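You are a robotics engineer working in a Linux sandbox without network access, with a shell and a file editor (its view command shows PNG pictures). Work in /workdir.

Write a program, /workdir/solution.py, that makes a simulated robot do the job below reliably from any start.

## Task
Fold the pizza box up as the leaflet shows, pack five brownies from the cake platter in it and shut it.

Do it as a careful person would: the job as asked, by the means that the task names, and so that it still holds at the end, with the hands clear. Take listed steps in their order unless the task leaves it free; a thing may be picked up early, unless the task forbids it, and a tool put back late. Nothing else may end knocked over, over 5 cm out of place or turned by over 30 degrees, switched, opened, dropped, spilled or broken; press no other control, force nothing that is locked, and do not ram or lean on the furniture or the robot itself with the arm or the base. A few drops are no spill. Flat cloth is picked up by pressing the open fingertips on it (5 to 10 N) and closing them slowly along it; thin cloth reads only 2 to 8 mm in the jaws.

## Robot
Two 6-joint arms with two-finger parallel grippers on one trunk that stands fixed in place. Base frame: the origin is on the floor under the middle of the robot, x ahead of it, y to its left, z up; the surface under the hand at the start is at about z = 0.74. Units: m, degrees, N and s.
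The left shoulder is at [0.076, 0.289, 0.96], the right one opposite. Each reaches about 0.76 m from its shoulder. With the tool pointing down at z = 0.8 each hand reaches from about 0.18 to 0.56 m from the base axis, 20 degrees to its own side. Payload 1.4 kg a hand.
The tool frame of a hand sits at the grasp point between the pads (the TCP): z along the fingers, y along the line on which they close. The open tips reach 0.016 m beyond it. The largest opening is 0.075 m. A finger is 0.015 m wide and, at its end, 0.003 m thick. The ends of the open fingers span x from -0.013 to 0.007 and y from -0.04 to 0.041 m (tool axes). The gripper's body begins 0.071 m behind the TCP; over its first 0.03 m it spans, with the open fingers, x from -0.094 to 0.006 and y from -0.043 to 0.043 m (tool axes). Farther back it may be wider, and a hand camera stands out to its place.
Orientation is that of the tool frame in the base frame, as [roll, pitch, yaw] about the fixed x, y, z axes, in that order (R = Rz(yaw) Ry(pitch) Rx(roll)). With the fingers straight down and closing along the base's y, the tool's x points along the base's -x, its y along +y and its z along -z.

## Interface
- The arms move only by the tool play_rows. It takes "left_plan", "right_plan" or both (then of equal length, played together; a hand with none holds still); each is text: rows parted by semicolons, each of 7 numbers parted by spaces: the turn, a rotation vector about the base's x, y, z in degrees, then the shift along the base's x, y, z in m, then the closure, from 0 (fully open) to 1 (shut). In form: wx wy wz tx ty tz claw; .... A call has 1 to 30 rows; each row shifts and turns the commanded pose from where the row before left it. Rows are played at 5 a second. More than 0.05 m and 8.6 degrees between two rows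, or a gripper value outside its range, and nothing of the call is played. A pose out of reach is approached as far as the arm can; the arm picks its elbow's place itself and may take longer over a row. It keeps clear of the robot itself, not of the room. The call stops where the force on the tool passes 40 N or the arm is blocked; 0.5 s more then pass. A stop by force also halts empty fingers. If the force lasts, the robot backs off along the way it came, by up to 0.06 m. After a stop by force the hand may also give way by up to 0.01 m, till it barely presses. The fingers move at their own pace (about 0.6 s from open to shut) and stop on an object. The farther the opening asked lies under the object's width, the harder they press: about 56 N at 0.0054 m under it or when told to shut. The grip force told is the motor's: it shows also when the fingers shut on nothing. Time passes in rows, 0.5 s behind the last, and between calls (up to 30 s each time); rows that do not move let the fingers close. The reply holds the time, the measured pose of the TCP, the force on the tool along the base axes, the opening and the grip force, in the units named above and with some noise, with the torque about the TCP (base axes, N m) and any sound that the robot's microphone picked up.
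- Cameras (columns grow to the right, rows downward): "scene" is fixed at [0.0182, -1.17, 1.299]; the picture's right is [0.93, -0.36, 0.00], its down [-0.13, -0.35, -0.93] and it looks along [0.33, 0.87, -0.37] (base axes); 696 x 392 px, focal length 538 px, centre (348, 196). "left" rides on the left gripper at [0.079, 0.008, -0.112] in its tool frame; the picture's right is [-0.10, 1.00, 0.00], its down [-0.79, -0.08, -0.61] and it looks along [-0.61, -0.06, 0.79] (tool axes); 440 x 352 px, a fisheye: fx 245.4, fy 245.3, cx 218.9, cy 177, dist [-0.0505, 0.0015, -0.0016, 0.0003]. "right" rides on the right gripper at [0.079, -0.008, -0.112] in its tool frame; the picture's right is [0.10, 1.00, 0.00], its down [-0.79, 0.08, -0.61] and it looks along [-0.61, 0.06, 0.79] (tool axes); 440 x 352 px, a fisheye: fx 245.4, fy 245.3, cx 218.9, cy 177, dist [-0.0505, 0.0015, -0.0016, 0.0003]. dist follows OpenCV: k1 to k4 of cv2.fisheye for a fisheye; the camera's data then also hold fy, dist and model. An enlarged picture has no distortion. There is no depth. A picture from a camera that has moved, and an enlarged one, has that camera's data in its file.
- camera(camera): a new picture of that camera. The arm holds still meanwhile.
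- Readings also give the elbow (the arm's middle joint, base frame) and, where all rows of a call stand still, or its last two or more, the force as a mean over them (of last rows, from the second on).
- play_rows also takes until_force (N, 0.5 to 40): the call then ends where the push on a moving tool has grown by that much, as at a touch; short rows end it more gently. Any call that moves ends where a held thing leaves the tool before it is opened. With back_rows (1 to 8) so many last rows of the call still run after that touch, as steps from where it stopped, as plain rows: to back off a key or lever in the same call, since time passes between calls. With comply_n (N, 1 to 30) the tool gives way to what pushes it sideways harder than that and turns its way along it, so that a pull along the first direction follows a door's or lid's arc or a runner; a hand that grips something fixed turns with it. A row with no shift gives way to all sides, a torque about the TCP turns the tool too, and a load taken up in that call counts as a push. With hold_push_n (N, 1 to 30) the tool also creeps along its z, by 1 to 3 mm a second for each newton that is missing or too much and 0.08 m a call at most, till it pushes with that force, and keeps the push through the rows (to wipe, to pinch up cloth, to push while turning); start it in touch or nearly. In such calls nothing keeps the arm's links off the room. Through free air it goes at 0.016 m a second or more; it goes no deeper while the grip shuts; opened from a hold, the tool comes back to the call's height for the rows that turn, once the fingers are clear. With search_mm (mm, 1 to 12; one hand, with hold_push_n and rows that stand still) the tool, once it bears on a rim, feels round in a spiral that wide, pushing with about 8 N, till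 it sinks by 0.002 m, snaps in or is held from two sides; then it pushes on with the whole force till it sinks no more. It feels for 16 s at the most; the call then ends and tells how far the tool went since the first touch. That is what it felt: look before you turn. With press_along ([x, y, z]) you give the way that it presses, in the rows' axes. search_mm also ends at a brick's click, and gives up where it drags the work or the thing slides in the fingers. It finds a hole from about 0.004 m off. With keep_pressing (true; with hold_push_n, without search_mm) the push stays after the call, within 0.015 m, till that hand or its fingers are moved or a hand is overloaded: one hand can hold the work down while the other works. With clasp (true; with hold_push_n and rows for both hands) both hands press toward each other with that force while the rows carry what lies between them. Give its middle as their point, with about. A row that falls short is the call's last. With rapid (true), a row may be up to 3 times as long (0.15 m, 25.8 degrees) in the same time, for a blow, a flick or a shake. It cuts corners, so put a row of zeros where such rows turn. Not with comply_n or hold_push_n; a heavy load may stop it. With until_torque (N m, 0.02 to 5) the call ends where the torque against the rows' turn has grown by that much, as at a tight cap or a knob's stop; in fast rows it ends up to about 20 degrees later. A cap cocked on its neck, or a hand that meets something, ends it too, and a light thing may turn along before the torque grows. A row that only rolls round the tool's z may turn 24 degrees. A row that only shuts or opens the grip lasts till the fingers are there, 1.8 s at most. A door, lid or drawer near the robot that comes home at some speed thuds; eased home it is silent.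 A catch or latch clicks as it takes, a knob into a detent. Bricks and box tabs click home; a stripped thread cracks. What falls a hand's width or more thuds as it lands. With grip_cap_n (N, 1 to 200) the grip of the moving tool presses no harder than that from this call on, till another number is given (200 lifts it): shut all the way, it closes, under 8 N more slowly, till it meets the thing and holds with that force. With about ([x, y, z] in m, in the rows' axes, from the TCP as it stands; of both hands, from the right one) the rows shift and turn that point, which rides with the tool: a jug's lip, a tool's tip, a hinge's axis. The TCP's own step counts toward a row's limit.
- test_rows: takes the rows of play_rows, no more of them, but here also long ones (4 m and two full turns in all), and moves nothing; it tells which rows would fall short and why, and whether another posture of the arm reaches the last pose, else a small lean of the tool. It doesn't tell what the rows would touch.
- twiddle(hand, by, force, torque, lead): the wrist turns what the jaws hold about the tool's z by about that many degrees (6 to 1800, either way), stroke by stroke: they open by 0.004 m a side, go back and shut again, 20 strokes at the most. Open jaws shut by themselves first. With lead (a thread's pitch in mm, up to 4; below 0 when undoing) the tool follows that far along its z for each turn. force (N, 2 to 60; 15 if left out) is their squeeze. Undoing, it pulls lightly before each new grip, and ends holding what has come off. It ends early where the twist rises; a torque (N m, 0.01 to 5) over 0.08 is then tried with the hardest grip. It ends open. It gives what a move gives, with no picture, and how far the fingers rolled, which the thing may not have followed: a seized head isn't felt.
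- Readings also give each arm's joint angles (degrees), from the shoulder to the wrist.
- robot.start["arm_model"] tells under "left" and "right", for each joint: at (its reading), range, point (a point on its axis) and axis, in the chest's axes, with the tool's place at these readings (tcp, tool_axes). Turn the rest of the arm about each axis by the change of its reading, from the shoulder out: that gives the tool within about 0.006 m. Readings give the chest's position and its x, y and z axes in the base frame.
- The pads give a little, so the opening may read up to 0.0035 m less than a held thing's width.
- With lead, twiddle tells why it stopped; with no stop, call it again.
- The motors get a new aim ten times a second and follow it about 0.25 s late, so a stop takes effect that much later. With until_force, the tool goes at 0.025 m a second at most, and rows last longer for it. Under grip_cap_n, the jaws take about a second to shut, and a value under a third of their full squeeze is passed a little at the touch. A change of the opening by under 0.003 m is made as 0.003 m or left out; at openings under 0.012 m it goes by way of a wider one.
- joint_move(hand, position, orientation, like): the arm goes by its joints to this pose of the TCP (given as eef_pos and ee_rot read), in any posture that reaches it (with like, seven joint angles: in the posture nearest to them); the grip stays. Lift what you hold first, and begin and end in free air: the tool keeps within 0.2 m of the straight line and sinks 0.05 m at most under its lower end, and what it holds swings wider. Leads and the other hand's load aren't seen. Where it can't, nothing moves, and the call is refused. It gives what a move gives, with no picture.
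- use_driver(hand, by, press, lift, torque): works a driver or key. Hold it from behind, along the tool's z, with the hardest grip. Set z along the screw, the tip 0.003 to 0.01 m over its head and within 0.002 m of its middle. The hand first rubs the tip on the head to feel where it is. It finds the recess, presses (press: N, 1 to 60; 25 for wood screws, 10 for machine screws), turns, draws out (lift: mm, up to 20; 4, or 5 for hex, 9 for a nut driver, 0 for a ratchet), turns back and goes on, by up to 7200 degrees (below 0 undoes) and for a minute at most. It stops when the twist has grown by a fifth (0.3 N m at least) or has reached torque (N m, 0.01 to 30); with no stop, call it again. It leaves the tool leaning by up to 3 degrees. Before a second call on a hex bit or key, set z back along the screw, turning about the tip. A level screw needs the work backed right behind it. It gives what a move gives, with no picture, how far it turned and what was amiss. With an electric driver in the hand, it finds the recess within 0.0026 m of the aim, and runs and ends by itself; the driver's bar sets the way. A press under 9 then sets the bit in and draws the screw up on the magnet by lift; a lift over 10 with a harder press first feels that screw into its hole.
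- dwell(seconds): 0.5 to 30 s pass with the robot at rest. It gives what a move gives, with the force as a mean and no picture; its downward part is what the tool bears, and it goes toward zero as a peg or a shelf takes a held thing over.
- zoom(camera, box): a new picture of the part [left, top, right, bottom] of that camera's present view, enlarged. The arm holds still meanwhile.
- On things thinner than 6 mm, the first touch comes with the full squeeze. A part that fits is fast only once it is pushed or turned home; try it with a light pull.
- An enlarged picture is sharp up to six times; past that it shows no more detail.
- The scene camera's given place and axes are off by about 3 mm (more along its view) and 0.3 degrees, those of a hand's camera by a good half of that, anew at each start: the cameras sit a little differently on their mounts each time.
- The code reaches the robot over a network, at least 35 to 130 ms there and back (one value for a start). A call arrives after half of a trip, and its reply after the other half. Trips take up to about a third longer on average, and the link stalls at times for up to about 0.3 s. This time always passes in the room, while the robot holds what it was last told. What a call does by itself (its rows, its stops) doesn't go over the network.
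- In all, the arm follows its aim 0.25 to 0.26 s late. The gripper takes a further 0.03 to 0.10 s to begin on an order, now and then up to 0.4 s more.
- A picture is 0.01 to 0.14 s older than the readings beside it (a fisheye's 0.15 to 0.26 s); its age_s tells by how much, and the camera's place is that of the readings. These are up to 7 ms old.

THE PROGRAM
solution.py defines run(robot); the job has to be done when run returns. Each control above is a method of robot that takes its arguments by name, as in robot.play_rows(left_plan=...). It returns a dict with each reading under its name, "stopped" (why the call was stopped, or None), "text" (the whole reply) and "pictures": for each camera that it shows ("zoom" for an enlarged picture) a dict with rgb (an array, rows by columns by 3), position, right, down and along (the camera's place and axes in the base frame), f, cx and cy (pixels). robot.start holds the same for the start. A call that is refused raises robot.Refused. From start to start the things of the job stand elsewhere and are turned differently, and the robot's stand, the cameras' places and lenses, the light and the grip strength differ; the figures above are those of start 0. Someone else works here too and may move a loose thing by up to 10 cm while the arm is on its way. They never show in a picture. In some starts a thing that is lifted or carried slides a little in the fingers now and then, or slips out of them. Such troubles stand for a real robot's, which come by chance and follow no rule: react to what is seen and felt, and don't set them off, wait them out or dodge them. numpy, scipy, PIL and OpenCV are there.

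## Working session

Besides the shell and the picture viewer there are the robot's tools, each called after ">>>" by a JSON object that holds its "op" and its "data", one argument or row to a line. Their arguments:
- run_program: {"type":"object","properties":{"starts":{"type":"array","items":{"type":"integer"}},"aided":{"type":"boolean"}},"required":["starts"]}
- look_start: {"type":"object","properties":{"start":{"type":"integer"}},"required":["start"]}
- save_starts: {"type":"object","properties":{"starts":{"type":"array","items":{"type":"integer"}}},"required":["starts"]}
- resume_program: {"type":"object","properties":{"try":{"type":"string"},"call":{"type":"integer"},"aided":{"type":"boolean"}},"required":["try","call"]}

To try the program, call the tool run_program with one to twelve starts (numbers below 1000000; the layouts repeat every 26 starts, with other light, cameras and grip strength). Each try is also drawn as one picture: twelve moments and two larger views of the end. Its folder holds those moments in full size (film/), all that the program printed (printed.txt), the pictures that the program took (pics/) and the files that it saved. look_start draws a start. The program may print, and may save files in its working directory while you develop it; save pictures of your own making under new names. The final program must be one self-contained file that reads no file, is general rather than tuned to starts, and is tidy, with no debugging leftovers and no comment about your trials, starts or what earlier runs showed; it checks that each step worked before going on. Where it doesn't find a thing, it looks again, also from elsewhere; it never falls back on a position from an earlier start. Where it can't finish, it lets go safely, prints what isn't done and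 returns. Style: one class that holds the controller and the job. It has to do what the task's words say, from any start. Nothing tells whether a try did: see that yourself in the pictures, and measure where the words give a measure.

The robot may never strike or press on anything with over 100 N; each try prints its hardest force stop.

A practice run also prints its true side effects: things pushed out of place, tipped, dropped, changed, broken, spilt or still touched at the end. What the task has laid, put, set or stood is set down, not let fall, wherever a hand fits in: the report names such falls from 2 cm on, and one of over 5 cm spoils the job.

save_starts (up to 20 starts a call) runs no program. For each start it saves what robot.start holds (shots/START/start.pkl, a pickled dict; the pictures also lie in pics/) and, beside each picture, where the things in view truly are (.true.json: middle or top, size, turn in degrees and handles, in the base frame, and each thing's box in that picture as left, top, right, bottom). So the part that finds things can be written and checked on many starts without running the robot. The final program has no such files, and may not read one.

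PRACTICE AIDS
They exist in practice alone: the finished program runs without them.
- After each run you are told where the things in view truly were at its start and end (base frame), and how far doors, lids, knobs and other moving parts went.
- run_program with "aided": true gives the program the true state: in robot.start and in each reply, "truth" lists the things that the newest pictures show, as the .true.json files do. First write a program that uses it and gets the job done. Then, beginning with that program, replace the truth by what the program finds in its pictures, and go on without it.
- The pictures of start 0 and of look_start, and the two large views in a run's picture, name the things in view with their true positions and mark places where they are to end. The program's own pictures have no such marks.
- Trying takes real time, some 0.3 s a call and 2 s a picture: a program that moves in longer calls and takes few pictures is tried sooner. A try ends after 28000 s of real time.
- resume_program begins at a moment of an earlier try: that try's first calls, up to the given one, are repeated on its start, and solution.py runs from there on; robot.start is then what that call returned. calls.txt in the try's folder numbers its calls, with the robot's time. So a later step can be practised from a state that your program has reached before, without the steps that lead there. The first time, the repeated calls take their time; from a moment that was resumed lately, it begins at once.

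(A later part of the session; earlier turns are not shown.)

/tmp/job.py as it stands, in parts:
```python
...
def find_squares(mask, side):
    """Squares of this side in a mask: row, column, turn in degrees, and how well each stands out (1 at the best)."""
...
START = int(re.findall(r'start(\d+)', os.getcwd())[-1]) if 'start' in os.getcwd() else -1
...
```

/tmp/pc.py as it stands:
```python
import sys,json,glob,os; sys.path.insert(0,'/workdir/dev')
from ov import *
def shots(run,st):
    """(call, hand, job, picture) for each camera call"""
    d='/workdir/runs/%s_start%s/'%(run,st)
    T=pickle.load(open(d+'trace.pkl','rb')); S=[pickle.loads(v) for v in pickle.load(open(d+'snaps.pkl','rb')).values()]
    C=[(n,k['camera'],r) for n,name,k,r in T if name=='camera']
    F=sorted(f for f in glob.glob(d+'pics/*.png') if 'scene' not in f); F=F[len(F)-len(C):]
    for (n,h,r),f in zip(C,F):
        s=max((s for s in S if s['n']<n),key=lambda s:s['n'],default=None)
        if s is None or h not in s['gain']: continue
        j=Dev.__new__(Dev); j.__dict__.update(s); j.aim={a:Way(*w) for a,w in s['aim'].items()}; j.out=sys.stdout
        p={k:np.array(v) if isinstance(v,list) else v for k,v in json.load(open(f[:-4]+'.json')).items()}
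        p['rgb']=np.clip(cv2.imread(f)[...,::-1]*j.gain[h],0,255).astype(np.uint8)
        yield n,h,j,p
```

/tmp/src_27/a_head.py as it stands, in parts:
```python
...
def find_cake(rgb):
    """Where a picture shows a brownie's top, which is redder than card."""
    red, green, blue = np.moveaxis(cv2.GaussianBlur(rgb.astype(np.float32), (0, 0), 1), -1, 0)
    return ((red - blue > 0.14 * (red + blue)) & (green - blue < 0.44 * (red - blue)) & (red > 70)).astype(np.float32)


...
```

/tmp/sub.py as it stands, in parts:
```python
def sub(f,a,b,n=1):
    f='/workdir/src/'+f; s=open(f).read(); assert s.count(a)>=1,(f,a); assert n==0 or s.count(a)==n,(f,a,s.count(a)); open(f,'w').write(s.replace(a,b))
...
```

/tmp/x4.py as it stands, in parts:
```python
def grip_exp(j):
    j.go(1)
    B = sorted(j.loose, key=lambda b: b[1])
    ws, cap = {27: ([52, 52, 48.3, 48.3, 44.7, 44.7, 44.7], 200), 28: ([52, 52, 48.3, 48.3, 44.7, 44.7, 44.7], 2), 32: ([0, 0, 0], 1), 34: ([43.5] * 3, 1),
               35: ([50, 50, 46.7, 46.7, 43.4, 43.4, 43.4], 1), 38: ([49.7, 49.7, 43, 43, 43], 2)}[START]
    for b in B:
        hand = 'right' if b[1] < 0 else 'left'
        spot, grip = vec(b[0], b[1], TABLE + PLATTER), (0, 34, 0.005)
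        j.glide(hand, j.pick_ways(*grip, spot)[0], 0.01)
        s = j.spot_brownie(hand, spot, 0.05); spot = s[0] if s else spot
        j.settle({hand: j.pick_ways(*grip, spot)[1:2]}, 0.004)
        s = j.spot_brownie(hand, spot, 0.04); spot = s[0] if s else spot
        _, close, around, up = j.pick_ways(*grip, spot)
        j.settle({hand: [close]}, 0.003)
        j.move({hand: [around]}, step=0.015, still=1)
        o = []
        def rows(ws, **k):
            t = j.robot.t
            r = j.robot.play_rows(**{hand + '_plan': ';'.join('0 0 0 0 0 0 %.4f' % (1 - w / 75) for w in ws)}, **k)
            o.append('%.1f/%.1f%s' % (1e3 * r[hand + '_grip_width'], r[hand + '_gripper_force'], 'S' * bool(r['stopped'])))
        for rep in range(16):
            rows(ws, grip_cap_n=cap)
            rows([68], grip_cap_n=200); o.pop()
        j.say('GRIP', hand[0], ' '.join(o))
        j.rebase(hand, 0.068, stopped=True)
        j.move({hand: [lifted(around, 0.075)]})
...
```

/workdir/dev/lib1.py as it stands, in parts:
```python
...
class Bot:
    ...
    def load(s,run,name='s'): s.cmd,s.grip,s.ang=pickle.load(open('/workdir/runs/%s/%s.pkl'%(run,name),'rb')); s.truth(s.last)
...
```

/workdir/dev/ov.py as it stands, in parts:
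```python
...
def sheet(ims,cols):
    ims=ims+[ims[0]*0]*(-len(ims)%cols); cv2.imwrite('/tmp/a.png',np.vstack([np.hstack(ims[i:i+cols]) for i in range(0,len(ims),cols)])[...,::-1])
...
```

View /tmp/a.png

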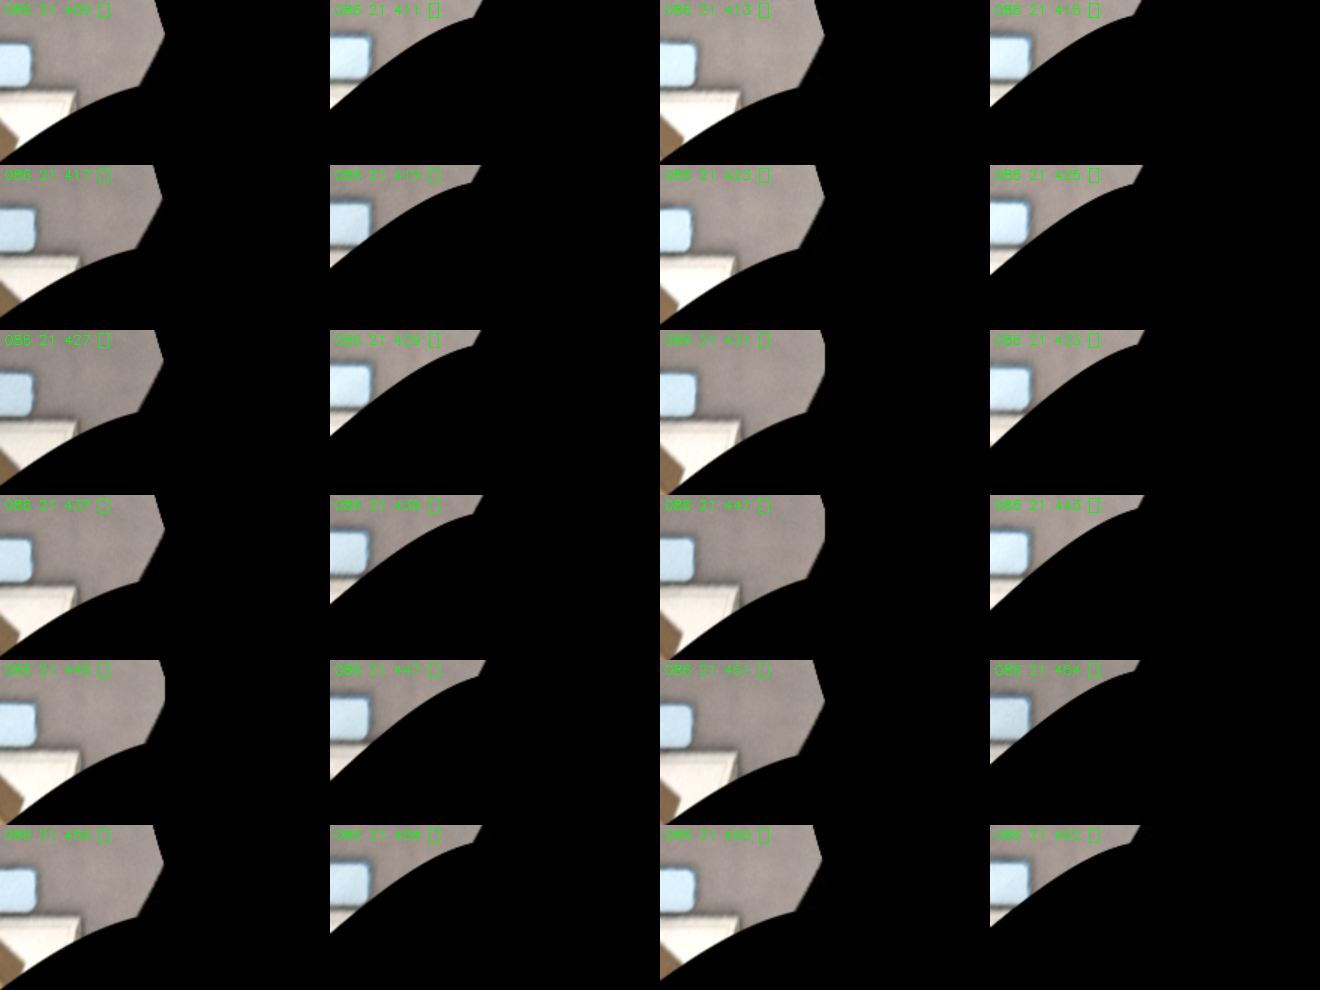

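```bash
cd /tmp; cat > /tmp/v5.py <<'EOF'
from pc import *
V=pickle.load(open('/tmp/V.pkl','rb'))
def cake(rgb,k=0.62,win=25,lo=38):
    red, green, blue = np.moveaxis(cv2.GaussianBlur(rgb.astype(np.float32), (0, 0), 1), -1, 0)
    hue=(red - blue > 0.14 * (red + blue)) & (green - blue < 0.44 * (red - blue))
    return (hue & (red > np.clip(k*cv2.dilate(cv2.blur(red*hue,(5,5)),np.ones((win,win))),lo,70))).astype(np.float32)
R=[find_squares(cake(v[4]),24) for v in V]; R=[r[(np.abs(r[:,:2]-55).max(1)<38)] for r in R]
bad=sorted(range(len(V)),key=lambda i:R[i][:,3].min() if len(R[i]) else 9)[:20]; ims=[]
for i in bad:
    v=V[i]; im=cv2.resize(np.hstack([v[4],(cake(v[4])*255).astype(np.uint8)[...,None].repeat(3,2)]),None,fx=1.5,fy=1.5); cv2.putText(im,'%s %s %s %s'%(*v[:3],(R[i][:,3]*100).round().astype(int)),(4,14),0,0.45,(0,255,0),1); ims.append(im)
sheet(ims,4)
EOF
python3 v5.py
```

```text
(no output)
```

View /tmp/a.png

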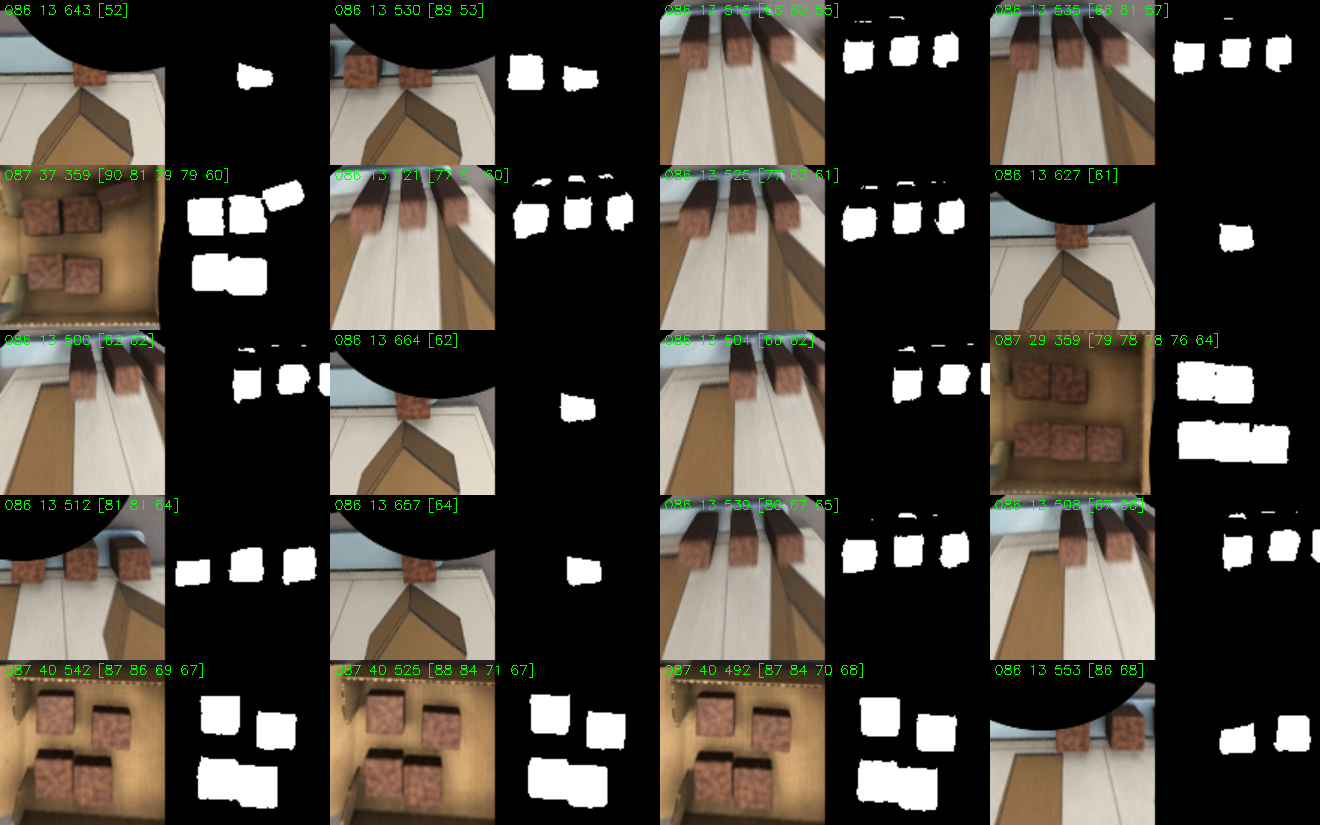

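```bash
cd /workdir; cat > /tmp/p3.py <<'EOF'
exec(open('/tmp/sub.py').read())
sub('a_head.py', '''    """Where a picture shows a brownie's top, which is redder than card."""''', '''    """Where a picture shows a brownie's top, which is redder than card and lighter than the brownie's sides."""''')
sub('a_head.py', '''    return ((red - blue > 0.14 * (red + blue)) & (green - blue < 0.44 * (red - blue)) & (red > 70)).astype(np.float32)''',
'''    brown = (red - blue > 0.14 * (red + blue)) & (green - blue < 0.44 * (red - blue))
    lightest = cv2.dilate(cv2.blur(red * brown, (5, 5)), np.ones((25, 25)))
    return (brown & (red > np.clip(0.62 * lightest, 38, 70))).astype(np.float32)''')
EOF
python3 /tmp/p3.py; python3 - <<'EOF'
s=open('/tmp/x4.py').read()
a=s.index('    ws, cap = {'); b=s.index('    for b in B:')
s=s[:a]+'''    ws, caps = {27: ([0] * 3, [1.5]), 28: ([0] * 3, [1.5]), 32: ([0] * 3, [2]), 34: ([0] * 3, [1, 2]), 35: ([0] * 3, [1, 1.6]), 38: ([0] * 3, [3])}[START]
'''+s[b:]
s=s.replace("            rows(ws, grip_cap_n=cap)\n","            for cap in caps: rows(ws, grip_cap_n=cap)\n            if len(caps) > 1: o[-2:] = [o[-2][:4] + '>' + o[-1]]\n")
open('/tmp/x4.py','w').write(s)
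EOF
dev/mk.sh /tmp/x4.py
```

```text
(no output)
```

>>> {"op": "run_program", "data": {
  "starts": [27,28,32,34,35,38],
  "aided": true
}}

```text
start 27: the program ran to its end; ended at 365 s after 220 calls; force stops 0; side effects: none; picture: runs/092_start27/film.png
truly, at the start (base frame, m): pizza box middle [0.325, -0.022, 0.741], turned 175.0 degrees; brownie middle [0.565, 0.005, 0.757], turned -91.0 degrees; pizza box inside top [0.325, -0.024, 0.743], turned 175.0 degrees; brownie middle [0.564, 0.083, 0.757], turned -92.0 degrees; brownie middle [0.566, -0.072, 0.757], turned -88.0 degrees; brownie middle [0.566, 0.16, 0.757], turned -87.0 degrees; brownie middle [0.565, -0.15, 0.757], turned -87.0 degrees; pizza box back wall middle [0.314, -0.149, 0.741], turned to -0.0 degrees (shut 90.0, open 0.0); pizza box right front ear middle [0.214, 0.115, 0.741], turned to -0.0 degrees (shut 90.0, open 0.0); pizza box front wall middle [0.336, 0.105, 0.741], turned to -0.0 degrees (shut 90.0, open 0.0); pizza box wall top middle [0.338, 0.133, 0.741], turned to -0.0 degrees (shut 90.0, open 0.0); pizza box lid middle [0.304, -0.27, 0.741], turned to 0.0 degrees (shut 90.0, open 0.0); pizza box right back ear middle [0.193, -0.138, 0.741], turned to 0.0 degrees (shut 90.0, open 0.0); pizza box inner wall middle [0.341, 0.162, 0.741], turned to 0.0 degrees (shut 90.0, open 0.0); pizza box right side middle [0.203, -0.012, 0.741], turned to 0.0 degrees (shut 90.0, open 0.0); pizza box right lid wing middle [0.192, -0.264, 0.741], turned to 0.0 degrees (shut 90.0, open 0.0)
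truly, at the end (base frame, m): pizza box middle [0.325, -0.022, 0.741], turned 175.0 degrees; brownie middle [0.571, 0.003, 0.757], turned -90.0 degrees; pizza box inside top [0.325, -0.024, 0.743], turned 175.0 degrees; brownie middle [0.576, 0.082, 0.757], turned -87.0 degrees; brownie middle [0.573, -0.073, 0.757], turned -89.0 degrees; brownie middle [0.577, 0.154, 0.757], turned -90.0 degrees; brownie middle [0.573, -0.147, 0.757], turned -89.0 degrees; pizza box left front ear middle [0.457, 0.094, 0.741], turned to -0.0 degrees (shut 90.0, open 0.0); pizza box leaflet middle [0.702, 0.061, 0.873], turned -90.0 degrees; cake platter middle [0.567, 0.008, 0.743], turned -90.0 degrees; pizza box inner wall middle [0.341, 0.162, 0.741], turned to 0.0 degrees (shut 90.0, open 0.0); pizza box wall top middle [0.338, 0.133, 0.741], turned to -0.0 degrees (shut 90.0, open 0.0); pizza box left side middle [0.447, -0.033, 0.741], turned to 0.0 degrees (shut 90.0, open 0.0); pizza box lid flap middle [0.294, -0.388, 0.741], turned to 0.0 degrees (shut 90.0, open 0.0); pizza box front wall middle [0.336, 0.105, 0.741], turned to -0.0 degrees (shut 90.0, open 0.0); pizza box lid middle [0.304, -0.27, 0.741], turned to 0.0 degrees (shut 90.0, open 0.0)
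truly, parts that move: pizza box back wall turns from 90 (shut) to 0 (open) degrees: -0 at the start, -0 to -0 on the way, -0 at the end; pizza box right front ear turns from 90 (shut) to 0 (open) degrees: -0 at the start, -0 to -0 on the way, -0 at the end; pizza box front wall turns from 90 (shut) to 0 (open) degrees: -0 at the start, -0 to -0 on the way, -0 at the end; pizza box wall top turns from 90 (shut) to 0 (open) degrees: -0 at the start, -0 to -0 on the way, -0 at the end; pizza box lid turns from 90 (shut) to 0 (open) degrees: 0 at the start, 0 to 0 on the way, 0 at the end; pizza box right back ear turns from 90 (shut) to 0 (open) degrees: 0 at the start, 0 to 0 on the way, 0 at the end; pizza box inner wall turns from 90 (shut) to 0 (open) degrees: 0 at the start, 0 to 0 on the way, 0 at the end; pizza box right side turns from 90 (shut) to 0 (open) degrees: 0 at the start, 0 to 0 on the way, 0 at the end
stage1 #17 t22; MARK end #220 t365 ;

start 28: the program ran to its end; ended at 380 s after 218 calls; force stops 0; side effects: none; picture: runs/092_start28/film.png
truly, at the start (base frame, m): pizza box middle [0.351, -0.021, 0.741], turned 173.0 degrees; brownie middle [0.563, -0.164, 0.757], turned -88.0 degrees; pizza box inside top [0.351, -0.023, 0.743], turned 173.0 degrees; brownie middle [0.562, 0.069, 0.757], turned -87.0 degrees; brownie middle [0.562, -0.086, 0.757], turned -91.0 degrees; brownie middle [0.562, -0.241, 0.757], turned -87.0 degrees; brownie middle [0.561, -0.009, 0.757], turned -92.0 degrees; pizza box right front ear middle [0.246, 0.12, 0.741], turned to -0.0 degrees (shut 90.0, open 0.0); pizza box right side middle [0.23, -0.006, 0.741], turned to 0.0 degrees (shut 90.0, open 0.0); pizza box front wall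 middle [0.367, 0.105, 0.741], turned to -0.0 degrees (shut 90.0, open 0.0); pizza box lid flap middle [0.305, -0.385, 0.741], turned to 0.0 degrees (shut 90.0, open 0.0); pizza box wall top middle [0.371, 0.134, 0.741], turned to -0.0 degrees (shut 90.0, open 0.0); pizza box inner wall middle [0.374, 0.162, 0.741], turned to 0.0 degrees (shut 90.0, open 0.0); pizza box right back ear middle [0.214, -0.132, 0.741], turned to 0.0 degrees (shut 90.0, open 0.0); pizza box right lid wing middle [0.208, -0.258, 0.741], turned to 0.0 degrees (shut 90.0, open 0.0); pizza box lid middle [0.32, -0.269, 0.741], turned to 0.0 degrees (shut 90.0, open 0.0)
truly, at the end (base frame, m): pizza box middle [0.351, -0.021, 0.741], turned 173.0 degrees; brownie middle [0.572, -0.168, 0.757], turned -88.0 degrees; pizza box inside top [0.351, -0.023, 0.743], turned 173.0 degrees; brownie middle [0.575, 0.06, 0.757], turned -90.0 degrees; brownie middle [0.57, -0.092, 0.757], turned -89.0 degrees; brownie middle [0.573, -0.243, 0.757], turned -89.0 degrees; brownie middle [0.567, -0.013, 0.757], turned -88.0 degrees; pizza box left front ear middle [0.488, 0.09, 0.741], turned to -0.0 degrees (shut 90.0, open 0.0); pizza box left side middle [0.473, -0.037, 0.741], turned to 0.0 degrees (shut 90.0, open 0.0); cake platter middle [0.565, -0.093, 0.743], turned -89.0 degrees; pizza box leaflet middle [0.698, -0.045, 0.873], turned -90.0 degrees; pizza box front wall middle [0.367, 0.105, 0.741], turned to -0.0 degrees (shut 90.0, open 0.0); pizza box wall top middle [0.371, 0.134, 0.741], turned to -0.0 degrees (shut 90.0, open 0.0); pizza box inner wall middle [0.374, 0.162, 0.741], turned to 0.0 degrees (shut 90.0, open 0.0); pizza box lid flap middle [0.305, -0.385, 0.741], turned to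 0.0 degrees (shut 90.0, open 0.0); pizza box left back ear middle [0.456, -0.162, 0.741], turned to 0.0 degrees (shut 90.0, open 0.0)
truly, parts that move: pizza box right front ear turns from 90 (shut) to 0 (open) degrees: -0 at the start, -0 to -0 on the way, -0 at the end; pizza box right side turns from 90 (shut) to 0 (open) degrees: 0 at the start, 0 to 0 on the way, 0 at the end; pizza box front wall turns from 90 (shut) to 0 (open) degrees: -0 at the start, -0 to -0 on the way, -0 at the end; pizza box lid flap turns from 90 (shut) to 0 (open) degrees: 0 at the start, 0 to 0 on the way, 0 at the end; pizza box wall top turns from 90 (shut) to 0 (open) degrees: -0 at the start, -0 to -0 on the way, -0 at the end; pizza box inner wall turns from 90 (shut) to 0 (open) degrees: 0 at the start, 0 to 0 on the way, 0 at the end; pizza box right back ear turns from 90 (shut) to 0 (open) degrees: 0 at the start, 0 to 0 on the way, 0 at the end; pizza box right lid wing turns from 90 (shut) to 0 (open) degrees: 0 at the start, 0 to 0 on the way, 0 at the end
stage1 #17 t23; MARK end #218 t380 ;

start 32: the program ran to its end; ended at 374 s after 222 calls; force stops 0; side effects: none; picture: runs/092_start32/film.png
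truly, at the start (base frame, m): pizza box middle [0.28, -0.1, 0.741], turned -169.0 degrees; brownie middle [0.515, -0.095, 0.757], turned -91.0 degrees; pizza box inside top [0.28, -0.102, 0.743], turned -169.0 degrees; brownie middle [0.514, -0.017, 0.757], turned -92.0 degrees; brownie middle [0.516, 0.06, 0.757], turned -87.0 degrees; brownie middle [0.515, -0.25, 0.757], turned -87.0 degrees; brownie middle [0.516, -0.172, 0.757], turned -88.0 degrees; pizza box inner wall middle [0.244, 0.081, 0.741], turned to 0.0 degrees (shut 90.0, open 0.0); pizza box wall top middle [0.249, 0.053, 0.741], turned to -0.0 degrees (shut 90.0, open 0.0); pizza box front wall middle [0.255, 0.025, 0.741], turned to -0.0 degrees (shut 90.0, open 0.0); pizza box left front ear middle [0.375, 0.049, 0.741], turned to -0.0 degrees (shut 90.0, open 0.0); pizza box back wall middle [0.305, -0.225, 0.741], turned to -0.0 degrees (shut 90.0, open 0.0); pizza box right front ear middle [0.135, 0.001, 0.741], turned to -0.0 degrees (shut 90.0, open 0.0); pizza box lid middle [0.329, -0.344, 0.741], turned to 0.0 degrees (shut 90.0, open 0.0); pizza box right back ear middle [0.185, -0.248, 0.741], turned to 0.0 degrees (shut 90.0, open 0.0); pizza box left back ear middle [0.424, -0.2, 0.741], turned to 0.0 degrees (shut 90.0, open 0.0)
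truly, at the end (base frame, m): pizza box middle [0.28, -0.1, 0.741], turned -169.0 degrees; brownie middle [0.519, -0.085, 0.757], turned -90.0 degrees; pizza box inside top [0.28, -0.102, 0.743], turned -169.0 degrees; brownie middle [0.516, -0.012, 0.757], turned -91.0 degrees; brownie middle [0.529, 0.067, 0.757], turned -91.0 degrees; brownie middle [0.523, -0.249, 0.757], turned -91.0 degrees; brownie middle [0.521, -0.169, 0.757], turned -92.0 degrees; pizza box left front ear middle [0.375, 0.049, 0.741], turned to -0.0 degrees (shut 90.0, open 0.0); pizza box leaflet middle [0.653, -0.037, 0.873], turned -90.0 degrees; cake platter middle [0.521, -0.088, 0.743], turned -90.0 degrees; pizza box left side middle [0.4, -0.076, 0.741], turned to 0.0 degrees (shut 90.0, open 0.0); pizza box lid flap middle [0.351, -0.46, 0.741], turned to 0.0 degrees (shut 90.0, open 0.0); pizza box lid middle [0.329, -0.344, 0.741], turned to 0.0 degrees (shut 90.0, open 0.0); pizza box right lid wing middle [0.219, -0.37, 0.741], turned to 0.0 degrees (shut 90.0, open 0.0); pizza box front wall middle [0.255, 0.025, 0.741], turned to -0.0 degrees (shut 90.0, open 0.0); pizza box wall top middle [0.249, 0.053, 0.741], turned to -0.0 degrees (shut 90.0, open 0.0)
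truly, parts that move: pizza box inner wall turns from 90 (shut) to 0 (open) degrees: 0 at the start, 0 to 0 on the way, 0 at the end; pizza box wall top turns from 90 (shut) to 0 (open) degrees: -0 at the start, -0 to -0 on the way, -0 at the end; pizza box front wall turns from 90 (shut) to 0 (open) degrees: -0 at the start, -0 to -0 on the way, -0 at the end; pizza box left front ear turns from 90 (shut) to 0 (open) degrees: -0 at the start, -0 to -0 on the way, -0 at the end; pizza box back wall turns from 90 (shut) to 0 (open) degrees: -0 at the start, -0 to -0 on the way, -0 at the end; pizza box right front ear turns from 90 (shut) to 0 (open) degrees: -0 at the start, -0 to -0 on the way, -0 at the end; pizza box lid turns from 90 (shut) to 0 (open) degrees: 0 at the start, 0 to 0 on the way, 0 at the end; pizza box right back ear turns from 90 (shut) to 0 (open) degrees: 0 at the start, 0 to 0 on the way, 0 at the end
stage1 #17 t23; MARK end #222 t374 ;

start 34: the program ran to its end; ended at 461 s after 302 calls; force stops 0; side effects: none; picture: runs/092_start34/film.png
truly, at the start (base frame, m): pizza box middle [0.287, -0.085, 0.741], turned 171.0 degrees; brownie middle [0.514, -0.017, 0.757], turned -92.0 degrees; pizza box inside top [0.286, -0.087, 0.743], turned 171.0 degrees; brownie middle [0.515, -0.095, 0.757], turned -91.0 degrees; brownie middle [0.516, 0.06, 0.757], turned -87.0 degrees; brownie middle [0.516, -0.172, 0.757], turned -88.0 degrees; brownie middle [0.515, -0.25, 0.757], turned -87.0 degrees; pizza box wall top middle [0.311, 0.069, 0.741], turned to -0.0 degrees (shut 90.0, open 0.0); pizza box front wall middle [0.306, 0.04, 0.741], turned to -0.0 degrees (shut 90.0, open 0.0); pizza box inner wall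 middle [0.315, 0.097, 0.741], turned to 0.0 degrees (shut 90.0, open 0.0); pizza box right front ear middle [0.186, 0.06, 0.741], turned to -0.0 degrees (shut 90.0, open 0.0); pizza box back wall middle [0.267, -0.211, 0.741], turned to -0.0 degrees (shut 90.0, open 0.0); pizza box left back ear middle [0.387, -0.23, 0.741], turned to 0.0 degrees (shut 90.0, open 0.0); pizza box lid middle [0.248, -0.332, 0.741], turned to 0.0 degrees (shut 90.0, open 0.0); pizza box left front ear middle [0.427, 0.022, 0.741], turned to -0.0 degrees (shut 90.0, open 0.0); pizza box right side middle [0.166, -0.066, 0.741], turned to 0.0 degrees (shut 90.0, open 0.0)
truly, at the end (base frame, m): pizza box middle [0.287, -0.085, 0.741], turned 171.0 degrees; brownie middle [0.534, -0.022, 0.757], turned -87.0 degrees; pizza box inside top [0.286, -0.087, 0.743], turned 171.0 degrees; brownie middle [0.532, -0.095, 0.757], turned -86.0 degrees; brownie middle [0.539, 0.075, 0.757], turned -91.0 degrees; brownie middle [0.533, -0.167, 0.757], turned -92.0 degrees; brownie middle [0.533, -0.239, 0.757], turned -87.0 degrees; pizza box left front ear middle [0.427, 0.022, 0.741], turned to -0.0 degrees (shut 90.0, open 0.0); pizza box leaflet middle [0.656, -0.026, 0.873], turned -91.0 degrees; cake platter middle [0.528, -0.078, 0.743], turned -91.0 degrees; pizza box inner wall middle [0.315, 0.097, 0.741], turned to 0.0 degrees (shut 90.0, open 0.0); pizza box wall top middle [0.311, 0.069, 0.741], turned to -0.0 degrees (shut 90.0, open 0.0); pizza box front wall middle [0.306, 0.04, 0.741], turned to -0.0 degrees (shut 90.0, open 0.0); pizza box left side middle [0.407, -0.104, 0.741], turned to 0.0 degrees (shut 90.0, open 0.0); pizza box lid flap middle [0.229, -0.448, 0.741], turned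 to 0.0 degrees (shut 90.0, open 0.0); pizza box left lid wing middle [0.358, -0.352, 0.741], turned to 0.0 degrees (shut 90.0, open 0.0)
truly, parts that move: pizza box wall top turns from 90 (shut) to 0 (open) degrees: -0 at the start, -0 to -0 on the way, -0 at the end; pizza box front wall turns from 90 (shut) to 0 (open) degrees: -0 at the start, -0 to -0 on the way, -0 at the end; pizza box inner wall turns from 90 (shut) to 0 (open) degrees: 0 at the start, 0 to 0 on the way, 0 at the end; pizza box right front ear turns from 90 (shut) to 0 (open) degrees: -0 at the start, -0 to -0 on the way, -0 at the end; pizza box back wall turns from 90 (shut) to 0 (open) degrees: -0 at the start, -0 to -0 on the way, -0 at the end; pizza box left back ear turns from 90 (shut) to 0 (open) degrees: 0 at the start, 0 to 0 on the way, 0 at the end; pizza box lid turns from 90 (shut) to 0 (open) degrees: 0 at the start, 0 to 0 on the way, 0 at the end; pizza box left front ear turns from 90 (shut) to 0 (open) degrees: -0 at the start, -0 to -0 on the way, -0 at the end
stage1 #17 t21; MARK end #302 t462 ;

start 35: the program ran to its end; ended at 466 s after 298 calls; force stops 0; side effects: none; picture: runs/092_start35/film.png
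truly, at the start (base frame, m): pizza box middle [0.357, 0.06, 0.741], turned -178.0 degrees; brownie middle [0.565, 0.055, 0.757], turned -91.0 degrees; pizza box inside top [0.357, 0.058, 0.743], turned -178.0 degrees; brownie middle [0.564, 0.133, 0.757], turned -92.0 degrees; brownie middle [0.565, -0.1, 0.757], turned -87.0 degrees; brownie middle [0.566, -0.022, 0.757], turned -88.0 degrees; brownie middle [0.566, 0.21, 0.757], turned -87.0 degrees; pizza box front wall middle [0.352, 0.187, 0.741], turned to -0.0 degrees (shut 90.0, open 0.0); pizza box right front ear middle [0.23, 0.183, 0.741], turned to -0.0 degrees (shut 90.0, open 0.0); pizza box wall top middle [0.351, 0.216, 0.741], turned to -0.0 degrees (shut 90.0, open 0.0); pizza box inner wall middle [0.35, 0.244, 0.741], turned to 0.0 degrees (shut 90.0, open 0.0); pizza box right side middle [0.235, 0.055, 0.741], turned to 0.0 degrees (shut 90.0, open 0.0); pizza box lid flap middle [0.372, -0.306, 0.741], turned to 0.0 degrees (shut 90.0, open 0.0); pizza box left front ear middle [0.474, 0.192, 0.741], turned to -0.0 degrees (shut 90.0, open 0.0); pizza box left side middle [0.479, 0.065, 0.741], turned to 0.0 degrees (shut 90.0, open 0.0); pizza box back wall middle [0.362, -0.067, 0.741], turned to -0.0 degrees (shut 90.0, open 0.0)
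truly, at the end (base frame, m): pizza box middle [0.357, 0.06, 0.741], turned -178.0 degrees; brownie middle [0.577, 0.064, 0.757], turned -91.0 degrees; pizza box inside top [0.357, 0.058, 0.743], turned -178.0 degrees; brownie middle [0.579, 0.141, 0.757], turned -90.0 degrees; brownie middle [0.572, -0.096, 0.757], turned -87.0 degrees; brownie middle [0.567, -0.024, 0.757], turned -90.0 degrees; brownie middle [0.58, 0.218, 0.757], turned -91.0 degrees; pizza box left front ear middle [0.474, 0.192, 0.741], turned to -0.0 degrees (shut 90.0, open 0.0); cake platter middle [0.57, 0.067, 0.743], turned -90.0 degrees; pizza box leaflet middle [0.699, 0.105, 0.873], turned -90.0 degrees; pizza box left side middle [0.479, 0.065, 0.741], turned to 0.0 degrees (shut 90.0, open 0.0); pizza box wall top middle [0.351, 0.216, 0.741], turned to -0.0 degrees (shut 90.0, open 0.0); pizza box front wall middle [0.352, 0.187, 0.741], turned to -0.0 degrees (shut 90.0, open 0.0); pizza box inner wall middle [0.35, 0.244, 0.741], turned to 0.0 degrees (shut 90.0, open 0.0); pizza box lid flap middle [0.372, -0.306, 0.741], turned to 0.0 degrees (shut 90.0, open 0.0); pizza box left back ear middle [0.484, -0.062, 0.741], turned to 0.0 degrees (shut 90.0, open 0.0)
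truly, parts that move: pizza box front wall turns from 90 (shut) to 0 (open) degrees: -0 at the start, -0 to -0 on the way, -0 at the end; pizza box right front ear turns from 90 (shut) to 0 (open) degrees: -0 at the start, -0 to -0 on the way, -0 at the end; pizza box wall top turns from 90 (shut) to 0 (open) degrees: -0 at the start, -0 to -0 on the way, -0 at the end; pizza box inner wall turns from 90 (shut) to 0 (open) degrees: 0 at the start, 0 to 0 on the way, 0 at the end; pizza box right side turns from 90 (shut) to 0 (open) degrees: 0 at the start, 0 to 0 on the way, 0 at the end; pizza box lid flap turns from 90 (shut) to 0 (open) degrees: 0 at the start, 0 to 0 on the way, 0 at the end; pizza box left front ear turns from 90 (shut) to 0 (open) degrees: -0 at the start, -0 to -0 on the way, -0 at the end; pizza box left side turns from 90 (shut) to 0 (open) degrees: 0 at the start, 0 to 0 on the way, 0 at the end
stage1 #17 t22; MARK end #298 t466 ;

start 38: the program ran to its end; ended at 367 s after 221 calls; force stops 0; side effects: none; picture: runs/092_start38/film.png
truly, at the start (base frame, m): pizza box middle [0.377, 0.054, 0.741], turned -174.0 degrees; brownie middle [0.566, 0.21, 0.757], turned -87.0 degrees; pizza box inside top [0.377, 0.052, 0.743], turned -174.0 degrees; brownie middle [0.564, 0.132, 0.757], turned -92.0 degrees; brownie middle [0.566, -0.023, 0.757], turned -88.0 degrees; brownie middle [0.565, -0.1, 0.757], turned -87.0 degrees; brownie middle [0.565, 0.055, 0.757], turned -91.0 degrees; pizza box right back ear middle [0.268, -0.084, 0.741], turned to 0.0 degrees (shut 90.0, open 0.0); pizza box right lid wing middle [0.29, -0.209, 0.741], turned to 0.0 degrees (shut 90.0, open 0.0); pizza box back wall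 middle [0.389, -0.073, 0.741], turned to -0.0 degrees (shut 90.0, open 0.0); pizza box lid middle [0.401, -0.194, 0.741], turned to 0.0 degrees (shut 90.0, open 0.0); pizza box right side middle [0.255, 0.042, 0.741], turned to 0.0 degrees (shut 90.0, open 0.0); pizza box lid flap middle [0.413, -0.311, 0.741], turned to 0.0 degrees (shut 90.0, open 0.0); pizza box inner wall middle [0.359, 0.237, 0.741], turned to 0.0 degrees (shut 90.0, open 0.0); pizza box left back ear middle [0.511, -0.06, 0.741], turned to 0.0 degrees (shut 90.0, open 0.0); pizza box left lid wing middle [0.513, -0.187, 0.741], turned to 0.0 degrees (shut 90.0, open 0.0)
truly, at the end (base frame, m): pizza box middle [0.377, 0.054, 0.741], turned -174.0 degrees; brownie middle [0.578, 0.21, 0.757], turned -88.0 degrees; pizza box inside top [0.377, 0.052, 0.743], turned -174.0 degrees; brownie middle [0.578, 0.131, 0.757], turned -89.0 degrees; brownie middle [0.574, -0.021, 0.757], turned -88.0 degrees; brownie middle [0.579, -0.09, 0.757], turned -90.0 degrees; brownie middle [0.576, 0.067, 0.757], turned -88.0 degrees; pizza box left front ear middle [0.486, 0.193, 0.741], turned to -0.0 degrees (shut 90.0, open 0.0); cake platter middle [0.571, 0.069, 0.743], turned -90.0 degrees; pizza box leaflet middle [0.699, 0.105, 0.873], turned -90.0 degrees; pizza box left side middle [0.498, 0.066, 0.741], turned to 0.0 degrees (shut 90.0, open 0.0); pizza box wall top middle [0.361, 0.209, 0.741], turned to -0.0 degrees (shut 90.0, open 0.0); pizza box front wall middle [0.364, 0.18, 0.741], turned to -0.0 degrees (shut 90.0, open 0.0); pizza box inner wall middle [0.359, 0.237, 0.741], turned to 0.0 degrees (shut 90.0, open 0.0); pizza box lid flap middle [0.413, -0.311, 0.741], turned to 0.0 degrees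 (shut 90.0, open 0.0); pizza box left back ear middle [0.511, -0.06, 0.741], turned to 0.0 degrees (shut 90.0, open 0.0)
truly, parts that move: pizza box right back ear turns from 90 (shut) to 0 (open) degrees: 0 at the start, 0 to 0 on the way, 0 at the end; pizza box right lid wing turns from 90 (shut) to 0 (open) degrees: 0 at the start, 0 to 0 on the way, 0 at the end; pizza box back wall turns from 90 (shut) to 0 (open) degrees: -0 at the start, -0 to -0 on the way, -0 at the end; pizza box lid turns from 90 (shut) to 0 (open) degrees: 0 at the start, 0 to 0 on the way, 0 at the end; pizza box right side turns from 90 (shut) to 0 (open) degrees: 0 at the start, 0 to 0 on the way, 0 at the end; pizza box lid flap turns from 90 (shut) to 0 (open) degrees: 0 at the start, 0 to 0 on the way, 0 at the end; pizza box inner wall turns from 90 (shut) to 0 (open) degrees: 0 at the start, 0 to 0 on the way, 0 at the end; pizza box left back ear turns from 90 (shut) to 0 (open) degrees: 0 at the start, 0 to 0 on the way, 0 at the end
stage1 #17 t24; MARK end #221 t367 ;
```

```bash
cd /workdir; for s in 27 28 32 34 35 38; do echo == $s; grep GRIP runs/092_start$s/log.txt | cut -c6-; done
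```

```text
== 27
r 45.4/2.0 43.9/1.6 42.5/2.6 43.6/2.1 42.5/2.4 43.6/1.7 42.5/2.6 42.8/2.6 42.5/1.9 43.6/2.2 42.5/2.1 42.8/2.6 42.5/2.6 42.8/2.0 42.5/2.1 42.8/2.3
r 42.5/1.9 46.1/2.4 46.4/2.3 45.0/1.9 41.8/2.5 41.8/3.5 41.8/3.1 42.1/2.7 42.1/2.5 41.8/2.8 41.8/2.9 41.8/3.1 42.5/2.1 45.0/2.2 41.8/2.3 47.2/2.1
r 42.8/2.3 43.6/2.7 42.5/2.1 42.1/2.7 44.6/1.1 42.5/2.4 42.8/2.2 42.5/2.7 47.9/2.4 43.2/2.3 42.8/2.2 40.0/4.7 47.2/2.1 42.8/2.3 47.2/2.6 47.5/1.7
l 44.3/1.7 42.8/2.9 43.2/2.0 42.8/1.7 43.2/2.1 42.8/2.2 42.5/3.1 42.8/2.3 42.5/2.3 42.8/2.1 42.8/2.7 42.5/2.9 42.8/1.9 43.2/1.8 44.6/1.7 43.2/1.8
l 43.2/2.1 43.6/2.4 43.2/1.7 42.8/2.5 42.5/3.0 42.1/2.4 43.6/2.0 42.5/2.6 42.8/2.2 43.2/1.8 42.8/1.7 43.2/2.2 45.4/0.6S 42.5/1.9 42.8/2.1 43.2/2.4
== 28
r 43.9/2.0 43.6/2.3 43.9/2.1 43.6/2.1 43.9/2.2 43.6/2.5 43.9/1.8 43.2/2.8 43.9/2.3 42.8/2.9 43.2/2.8 43.6/1.9 42.8/3.1 43.2/2.2 43.6/1.7 43.2/2.4
r 43.9/1.9 47.2/1.2 43.6/1.9 42.8/2.6 42.8/2.7 45.4/1.6 47.9/1.8 42.8/2.6 40.7/4.6 42.8/2.9 46.8/1.8 43.2/3.1 43.6/2.0 43.2/2.4 43.6/2.4 43.2/2.7
r 62.6/1.3 45.4/1.9 44.3/3.3 43.9/2.1 41.8/3.2 42.5/3.8 44.6/1.1 43.6/2.5 46.4/1.2 43.9/2.3 42.1/3.4 43.2/2.8 43.2/2.9 42.5/2.8 43.9/2.1 43.6/2.0
r 42.8/3.1 43.9/2.4 43.6/2.3 43.2/1.8 43.9/1.9 43.6/1.9 43.6/2.4 41.8/2.8 43.9/2.6 43.6/1.9 44.3/2.0 47.5/0.9 47.5/2.1 47.5/2.2 47.5/1.7 45.0/1.8
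l 43.6/2.1 38.9/7.3 42.5/2.3 42.8/2.6 42.8/2.5 42.8/2.7 43.2/2.0 45.0/2.0 43.6/2.0 45.0/1.6 43.6/2.1 45.0/1.2 42.5/3.1 43.2/2.5 44.6/1.3 42.8/3.3
== 32
r 43.7/2.2 44.3/2.6 47.7/1.8 40.9/4.3 47.5/2.8 44.8/2.3 44.8/3.1 44.3/2.1 44.6/1.5 42.9/2.6 42.6/3.6 44.1/2.1 44.5/2.2 44.8/1.5 42.6/3.8 44.8/1.8
r 44.5/1.1 42.0/3.6 47.5/2.4 45.4/3.1 46.9/2.2 47.5/2.4 47.1/2.8 47.7/3.1 42.9/2.2 47.3/2.7 47.9/2.4 47.7/2.3 47.3/2.1 45.2/2.8 44.8/2.8 44.3/1.5
r 45.4/2.3 45.2/1.6 44.1/2.5 44.8/2.3 47.1/1.2 47.9/2.2 46.4/2.1 42.4/3.0 47.9/2.5 47.5/2.1 47.9/2.0 42.9/2.1 44.6/1.9 47.3/2.6 44.6/1.3 43.3/2.5
r 45.0/1.1 43.9/3.4 43.9/4.0 44.3/2.0 44.5/1.2 45.0/2.5 46.5/2.3 46.7/2.0 47.1/2.9 47.5/2.2 44.6/2.6 47.1/1.4 44.6/1.5 47.3/2.7 45.2/2.5 44.8/2.1
l 43.3/2.3 43.9/2.2 42.6/2.5 42.2/3.2 42.0/3.2 41.8/3.5 44.3/2.7 42.0/3.2 44.5/1.8 43.9/1.8 41.6/3.9 41.6/3.7 44.1/2.3 42.0/3.6 44.3/2.4 44.6/1.3
== 34
r 44.7>44.7/1.6 43.2>43.2/2.6 43.2>42.9/2.6 43.5>43.5/3.1 43.8>43.8/1.8 42.6>42.6/2.7 43.2>43.2/2.6 42.9>42.9/2.7 43.2>43.2/2.4 43.2>43.2/2.5 47.0>40.9/5.0 43.2>43.2/2.0 47.3>43.5/2.4 43.2>43.2/2.7 42.9>42.9/3.0 47.0>41.5/3.7
r 47.6>43.8/2.2 47.0>41.8/3.2 47.6>47.6/2.9 46.7>43.2/2.4 47.3>47.6/1.7 47.6>43.8/2.1 46.7>41.5/3.1 46.7>41.5/3.5 47.0>47.0/1.9 47.0>43.2/2.5 47.3>43.5/2.0 46.4>41.2/3.5 46.7>43.2/2.6 43.5>43.5/1.9 47.3>40.6/4.9 46.4>41.8/3.2
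r 40.0>40.0/5.3 42.6>42.6/2.8 47.0>42.9/2.3 47.3>47.0/1.5 42.9>42.9/2.2 46.7>42.9/2.3 47.0>41.5/3.4 46.7>41.5/3.2 46.7>43.2/2.0 47.0>43.5/2.6 46.7>41.5/3.7 46.7>41.5/3.5 46.7>41.5/3.5 47.3>43.8/2.2 46.7>41.5/3.9 46.4>41.5/4.0
r 46.4>40.9/4.5 46.7>42.3/2.9 43.2>43.5/2.6 47.0>42.0/2.9 46.7>41.5/3.4 46.4>41.5/3.8 43.2>41.8/3.9 46.4>42.3/3.1 47.0>43.2/2.7 47.3>42.0/3.3 43.2>43.2/2.6 41.8>41.8/3.9 46.4>41.5/3.8 41.8>41.8/4.0 46.7>42.0/3.2 47.0>41.8/3.2
l 43.5>43.5/2.1 43.8>43.8/1.4 42.6>42.6/2.5 45.8>40.9/4.6 46.1>40.9/4.6 46.1>40.9/4.1 46.1>41.2/3.7 47.3>43.5/2.0 43.2>43.2/2.1 43.2>42.9/2.6 43.2>43.5/1.8 43.8>43.8/1.9 45.8>42.6/3.1 43.2>43.2/2.7 42.9>42.9/2.8 46.1>44.7/1.8
== 35
r 43.3>43.3/2.3 42.9>42.9/2.8 46.0>42.5/2.3 46.4>41.3/3.1 43.7>43.7/1.8 46.0>40.2/4.4 42.5>42.5/2.7 45.6>42.1/3.2 42.5>42.5/2.8 43.3>43.3/2.2 42.5>42.5/2.3 43.3>43.3/2.1 42.5>42.5/2.6 43.3>43.3/2.5 42.9>42.5/2.5 42.5>42.5/2.8
r 48.0>42.1/3.0 61.2>46.8/4.7 47.6>41.7/3.8 46.4>46.0/1.2 62.4>47.6/5.3 42.5>42.5/2.2 46.8>41.3/3.5 46.8>46.8/2.8 46.0>46.0/2.6 47.2>43.7/2.3 46.4>46.4/15.7 46.0>46.0/1.6 47.2>47.2/0.4 47.6>47.6/0.6 47.6>47.6/0.8 42.9>42.9/2.8
l 45.2>45.2/1.4 43.7>43.7/2.0 46.8>43.3/2.5 43.7>43.7/1.8 46.8>43.3/2.7 42.9>42.9/2.1 46.8>42.9/2.4 43.3>43.3/1.7 47.6>43.7/2.3 43.3>43.3/1.9 47.2>41.7/3.3 46.0>40.6/4.5 42.5>42.5/2.4 42.9>42.9/2.0 43.3>43.3/1.9 47.6>42.1/2.9
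l 43.7>43.7/2.6 46.8>41.7/3.6 46.8>42.9/2.5 47.2>41.7/3.6 42.5>42.5/2.8 42.9>42.9/2.6 42.5>42.5/2.6 46.4>42.9/2.5 41.7>41.7/3.8 46.0>41.0/3.9 41.7>41.7/3.2 46.0>37.8/3.9 41.7>41.7/2.6 42.1>42.1/1.9 46.4>40.2/3.5 44.5>44.5/1.0
l 44.1>44.1/1.8 46.4>42.5/3.1 43.3>43.3/2.3 47.2>42.5/3.0 46.8>41.7/3.3 43.3>43.3/2.2 42.9>42.9/2.8 46.8>41.7/2.7 42.9>42.9/3.2 42.5>42.5/2.6 46.8>41.3/4.0 46.4>43.3/2.8 42.5>42.5/2.9 46.8>41.7/3.9 43.3>43.3/2.1 42.9>42.5/2.5
== 38
r 42.7/2.9 41.0/4.1 42.7/2.6 40.9/4.3 41.2/4.1 41.4/4.1 41.3/3.1 41.6/4.5 41.6/3.3 41.2/5.6 42.6/2.6 41.6/8.2 41.2/3.8 42.8/2.1 41.2/3.7 41.2/3.7
r 41.4/3.3 41.4/3.7 41.4/3.9 41.6/3.5 42.1/2.9 41.4/4.4 41.4/3.6 41.6/4.0 41.7/4.1 41.4/3.6 41.4/3.1 43.7/2.3 40.7/4.7 43.1/1.7 41.4/4.0 41.3/3.6
l 42.3/3.7 43.5/2.1 43.3/2.0 41.9/4.8 43.3/2.6 43.7/2.5 43.3/2.6 41.4/3.2 41.4/6.0 41.4/4.3 41.4/3.5 41.6/3.5 41.3/5.5 41.2/3.2 41.4/4.5 41.4/3.7
l 42.6/3.3 43.0/2.3 41.2/3.3 41.4/3.4 41.7/4.2 43.1/2.0 42.1/6.3 41.6/3.7 41.7/3.1 43.3/2.1 41.9/5.9 42.8/2.7 41.2/3.4 41.7/4.2 41.6/3.9 41.7/4.0
l 42.3/2.6 41.9/3.7 41.9/7.2 41.4/3.9 41.9/4.6 41.6/3.1 43.0/2.8 43.3/2.4 43.3/2.0 42.8/2.3 43.4/2.5 43.5/2.1 43.0/2.8 43.3/2.7 43.5/2.1 41.4/3.8
```

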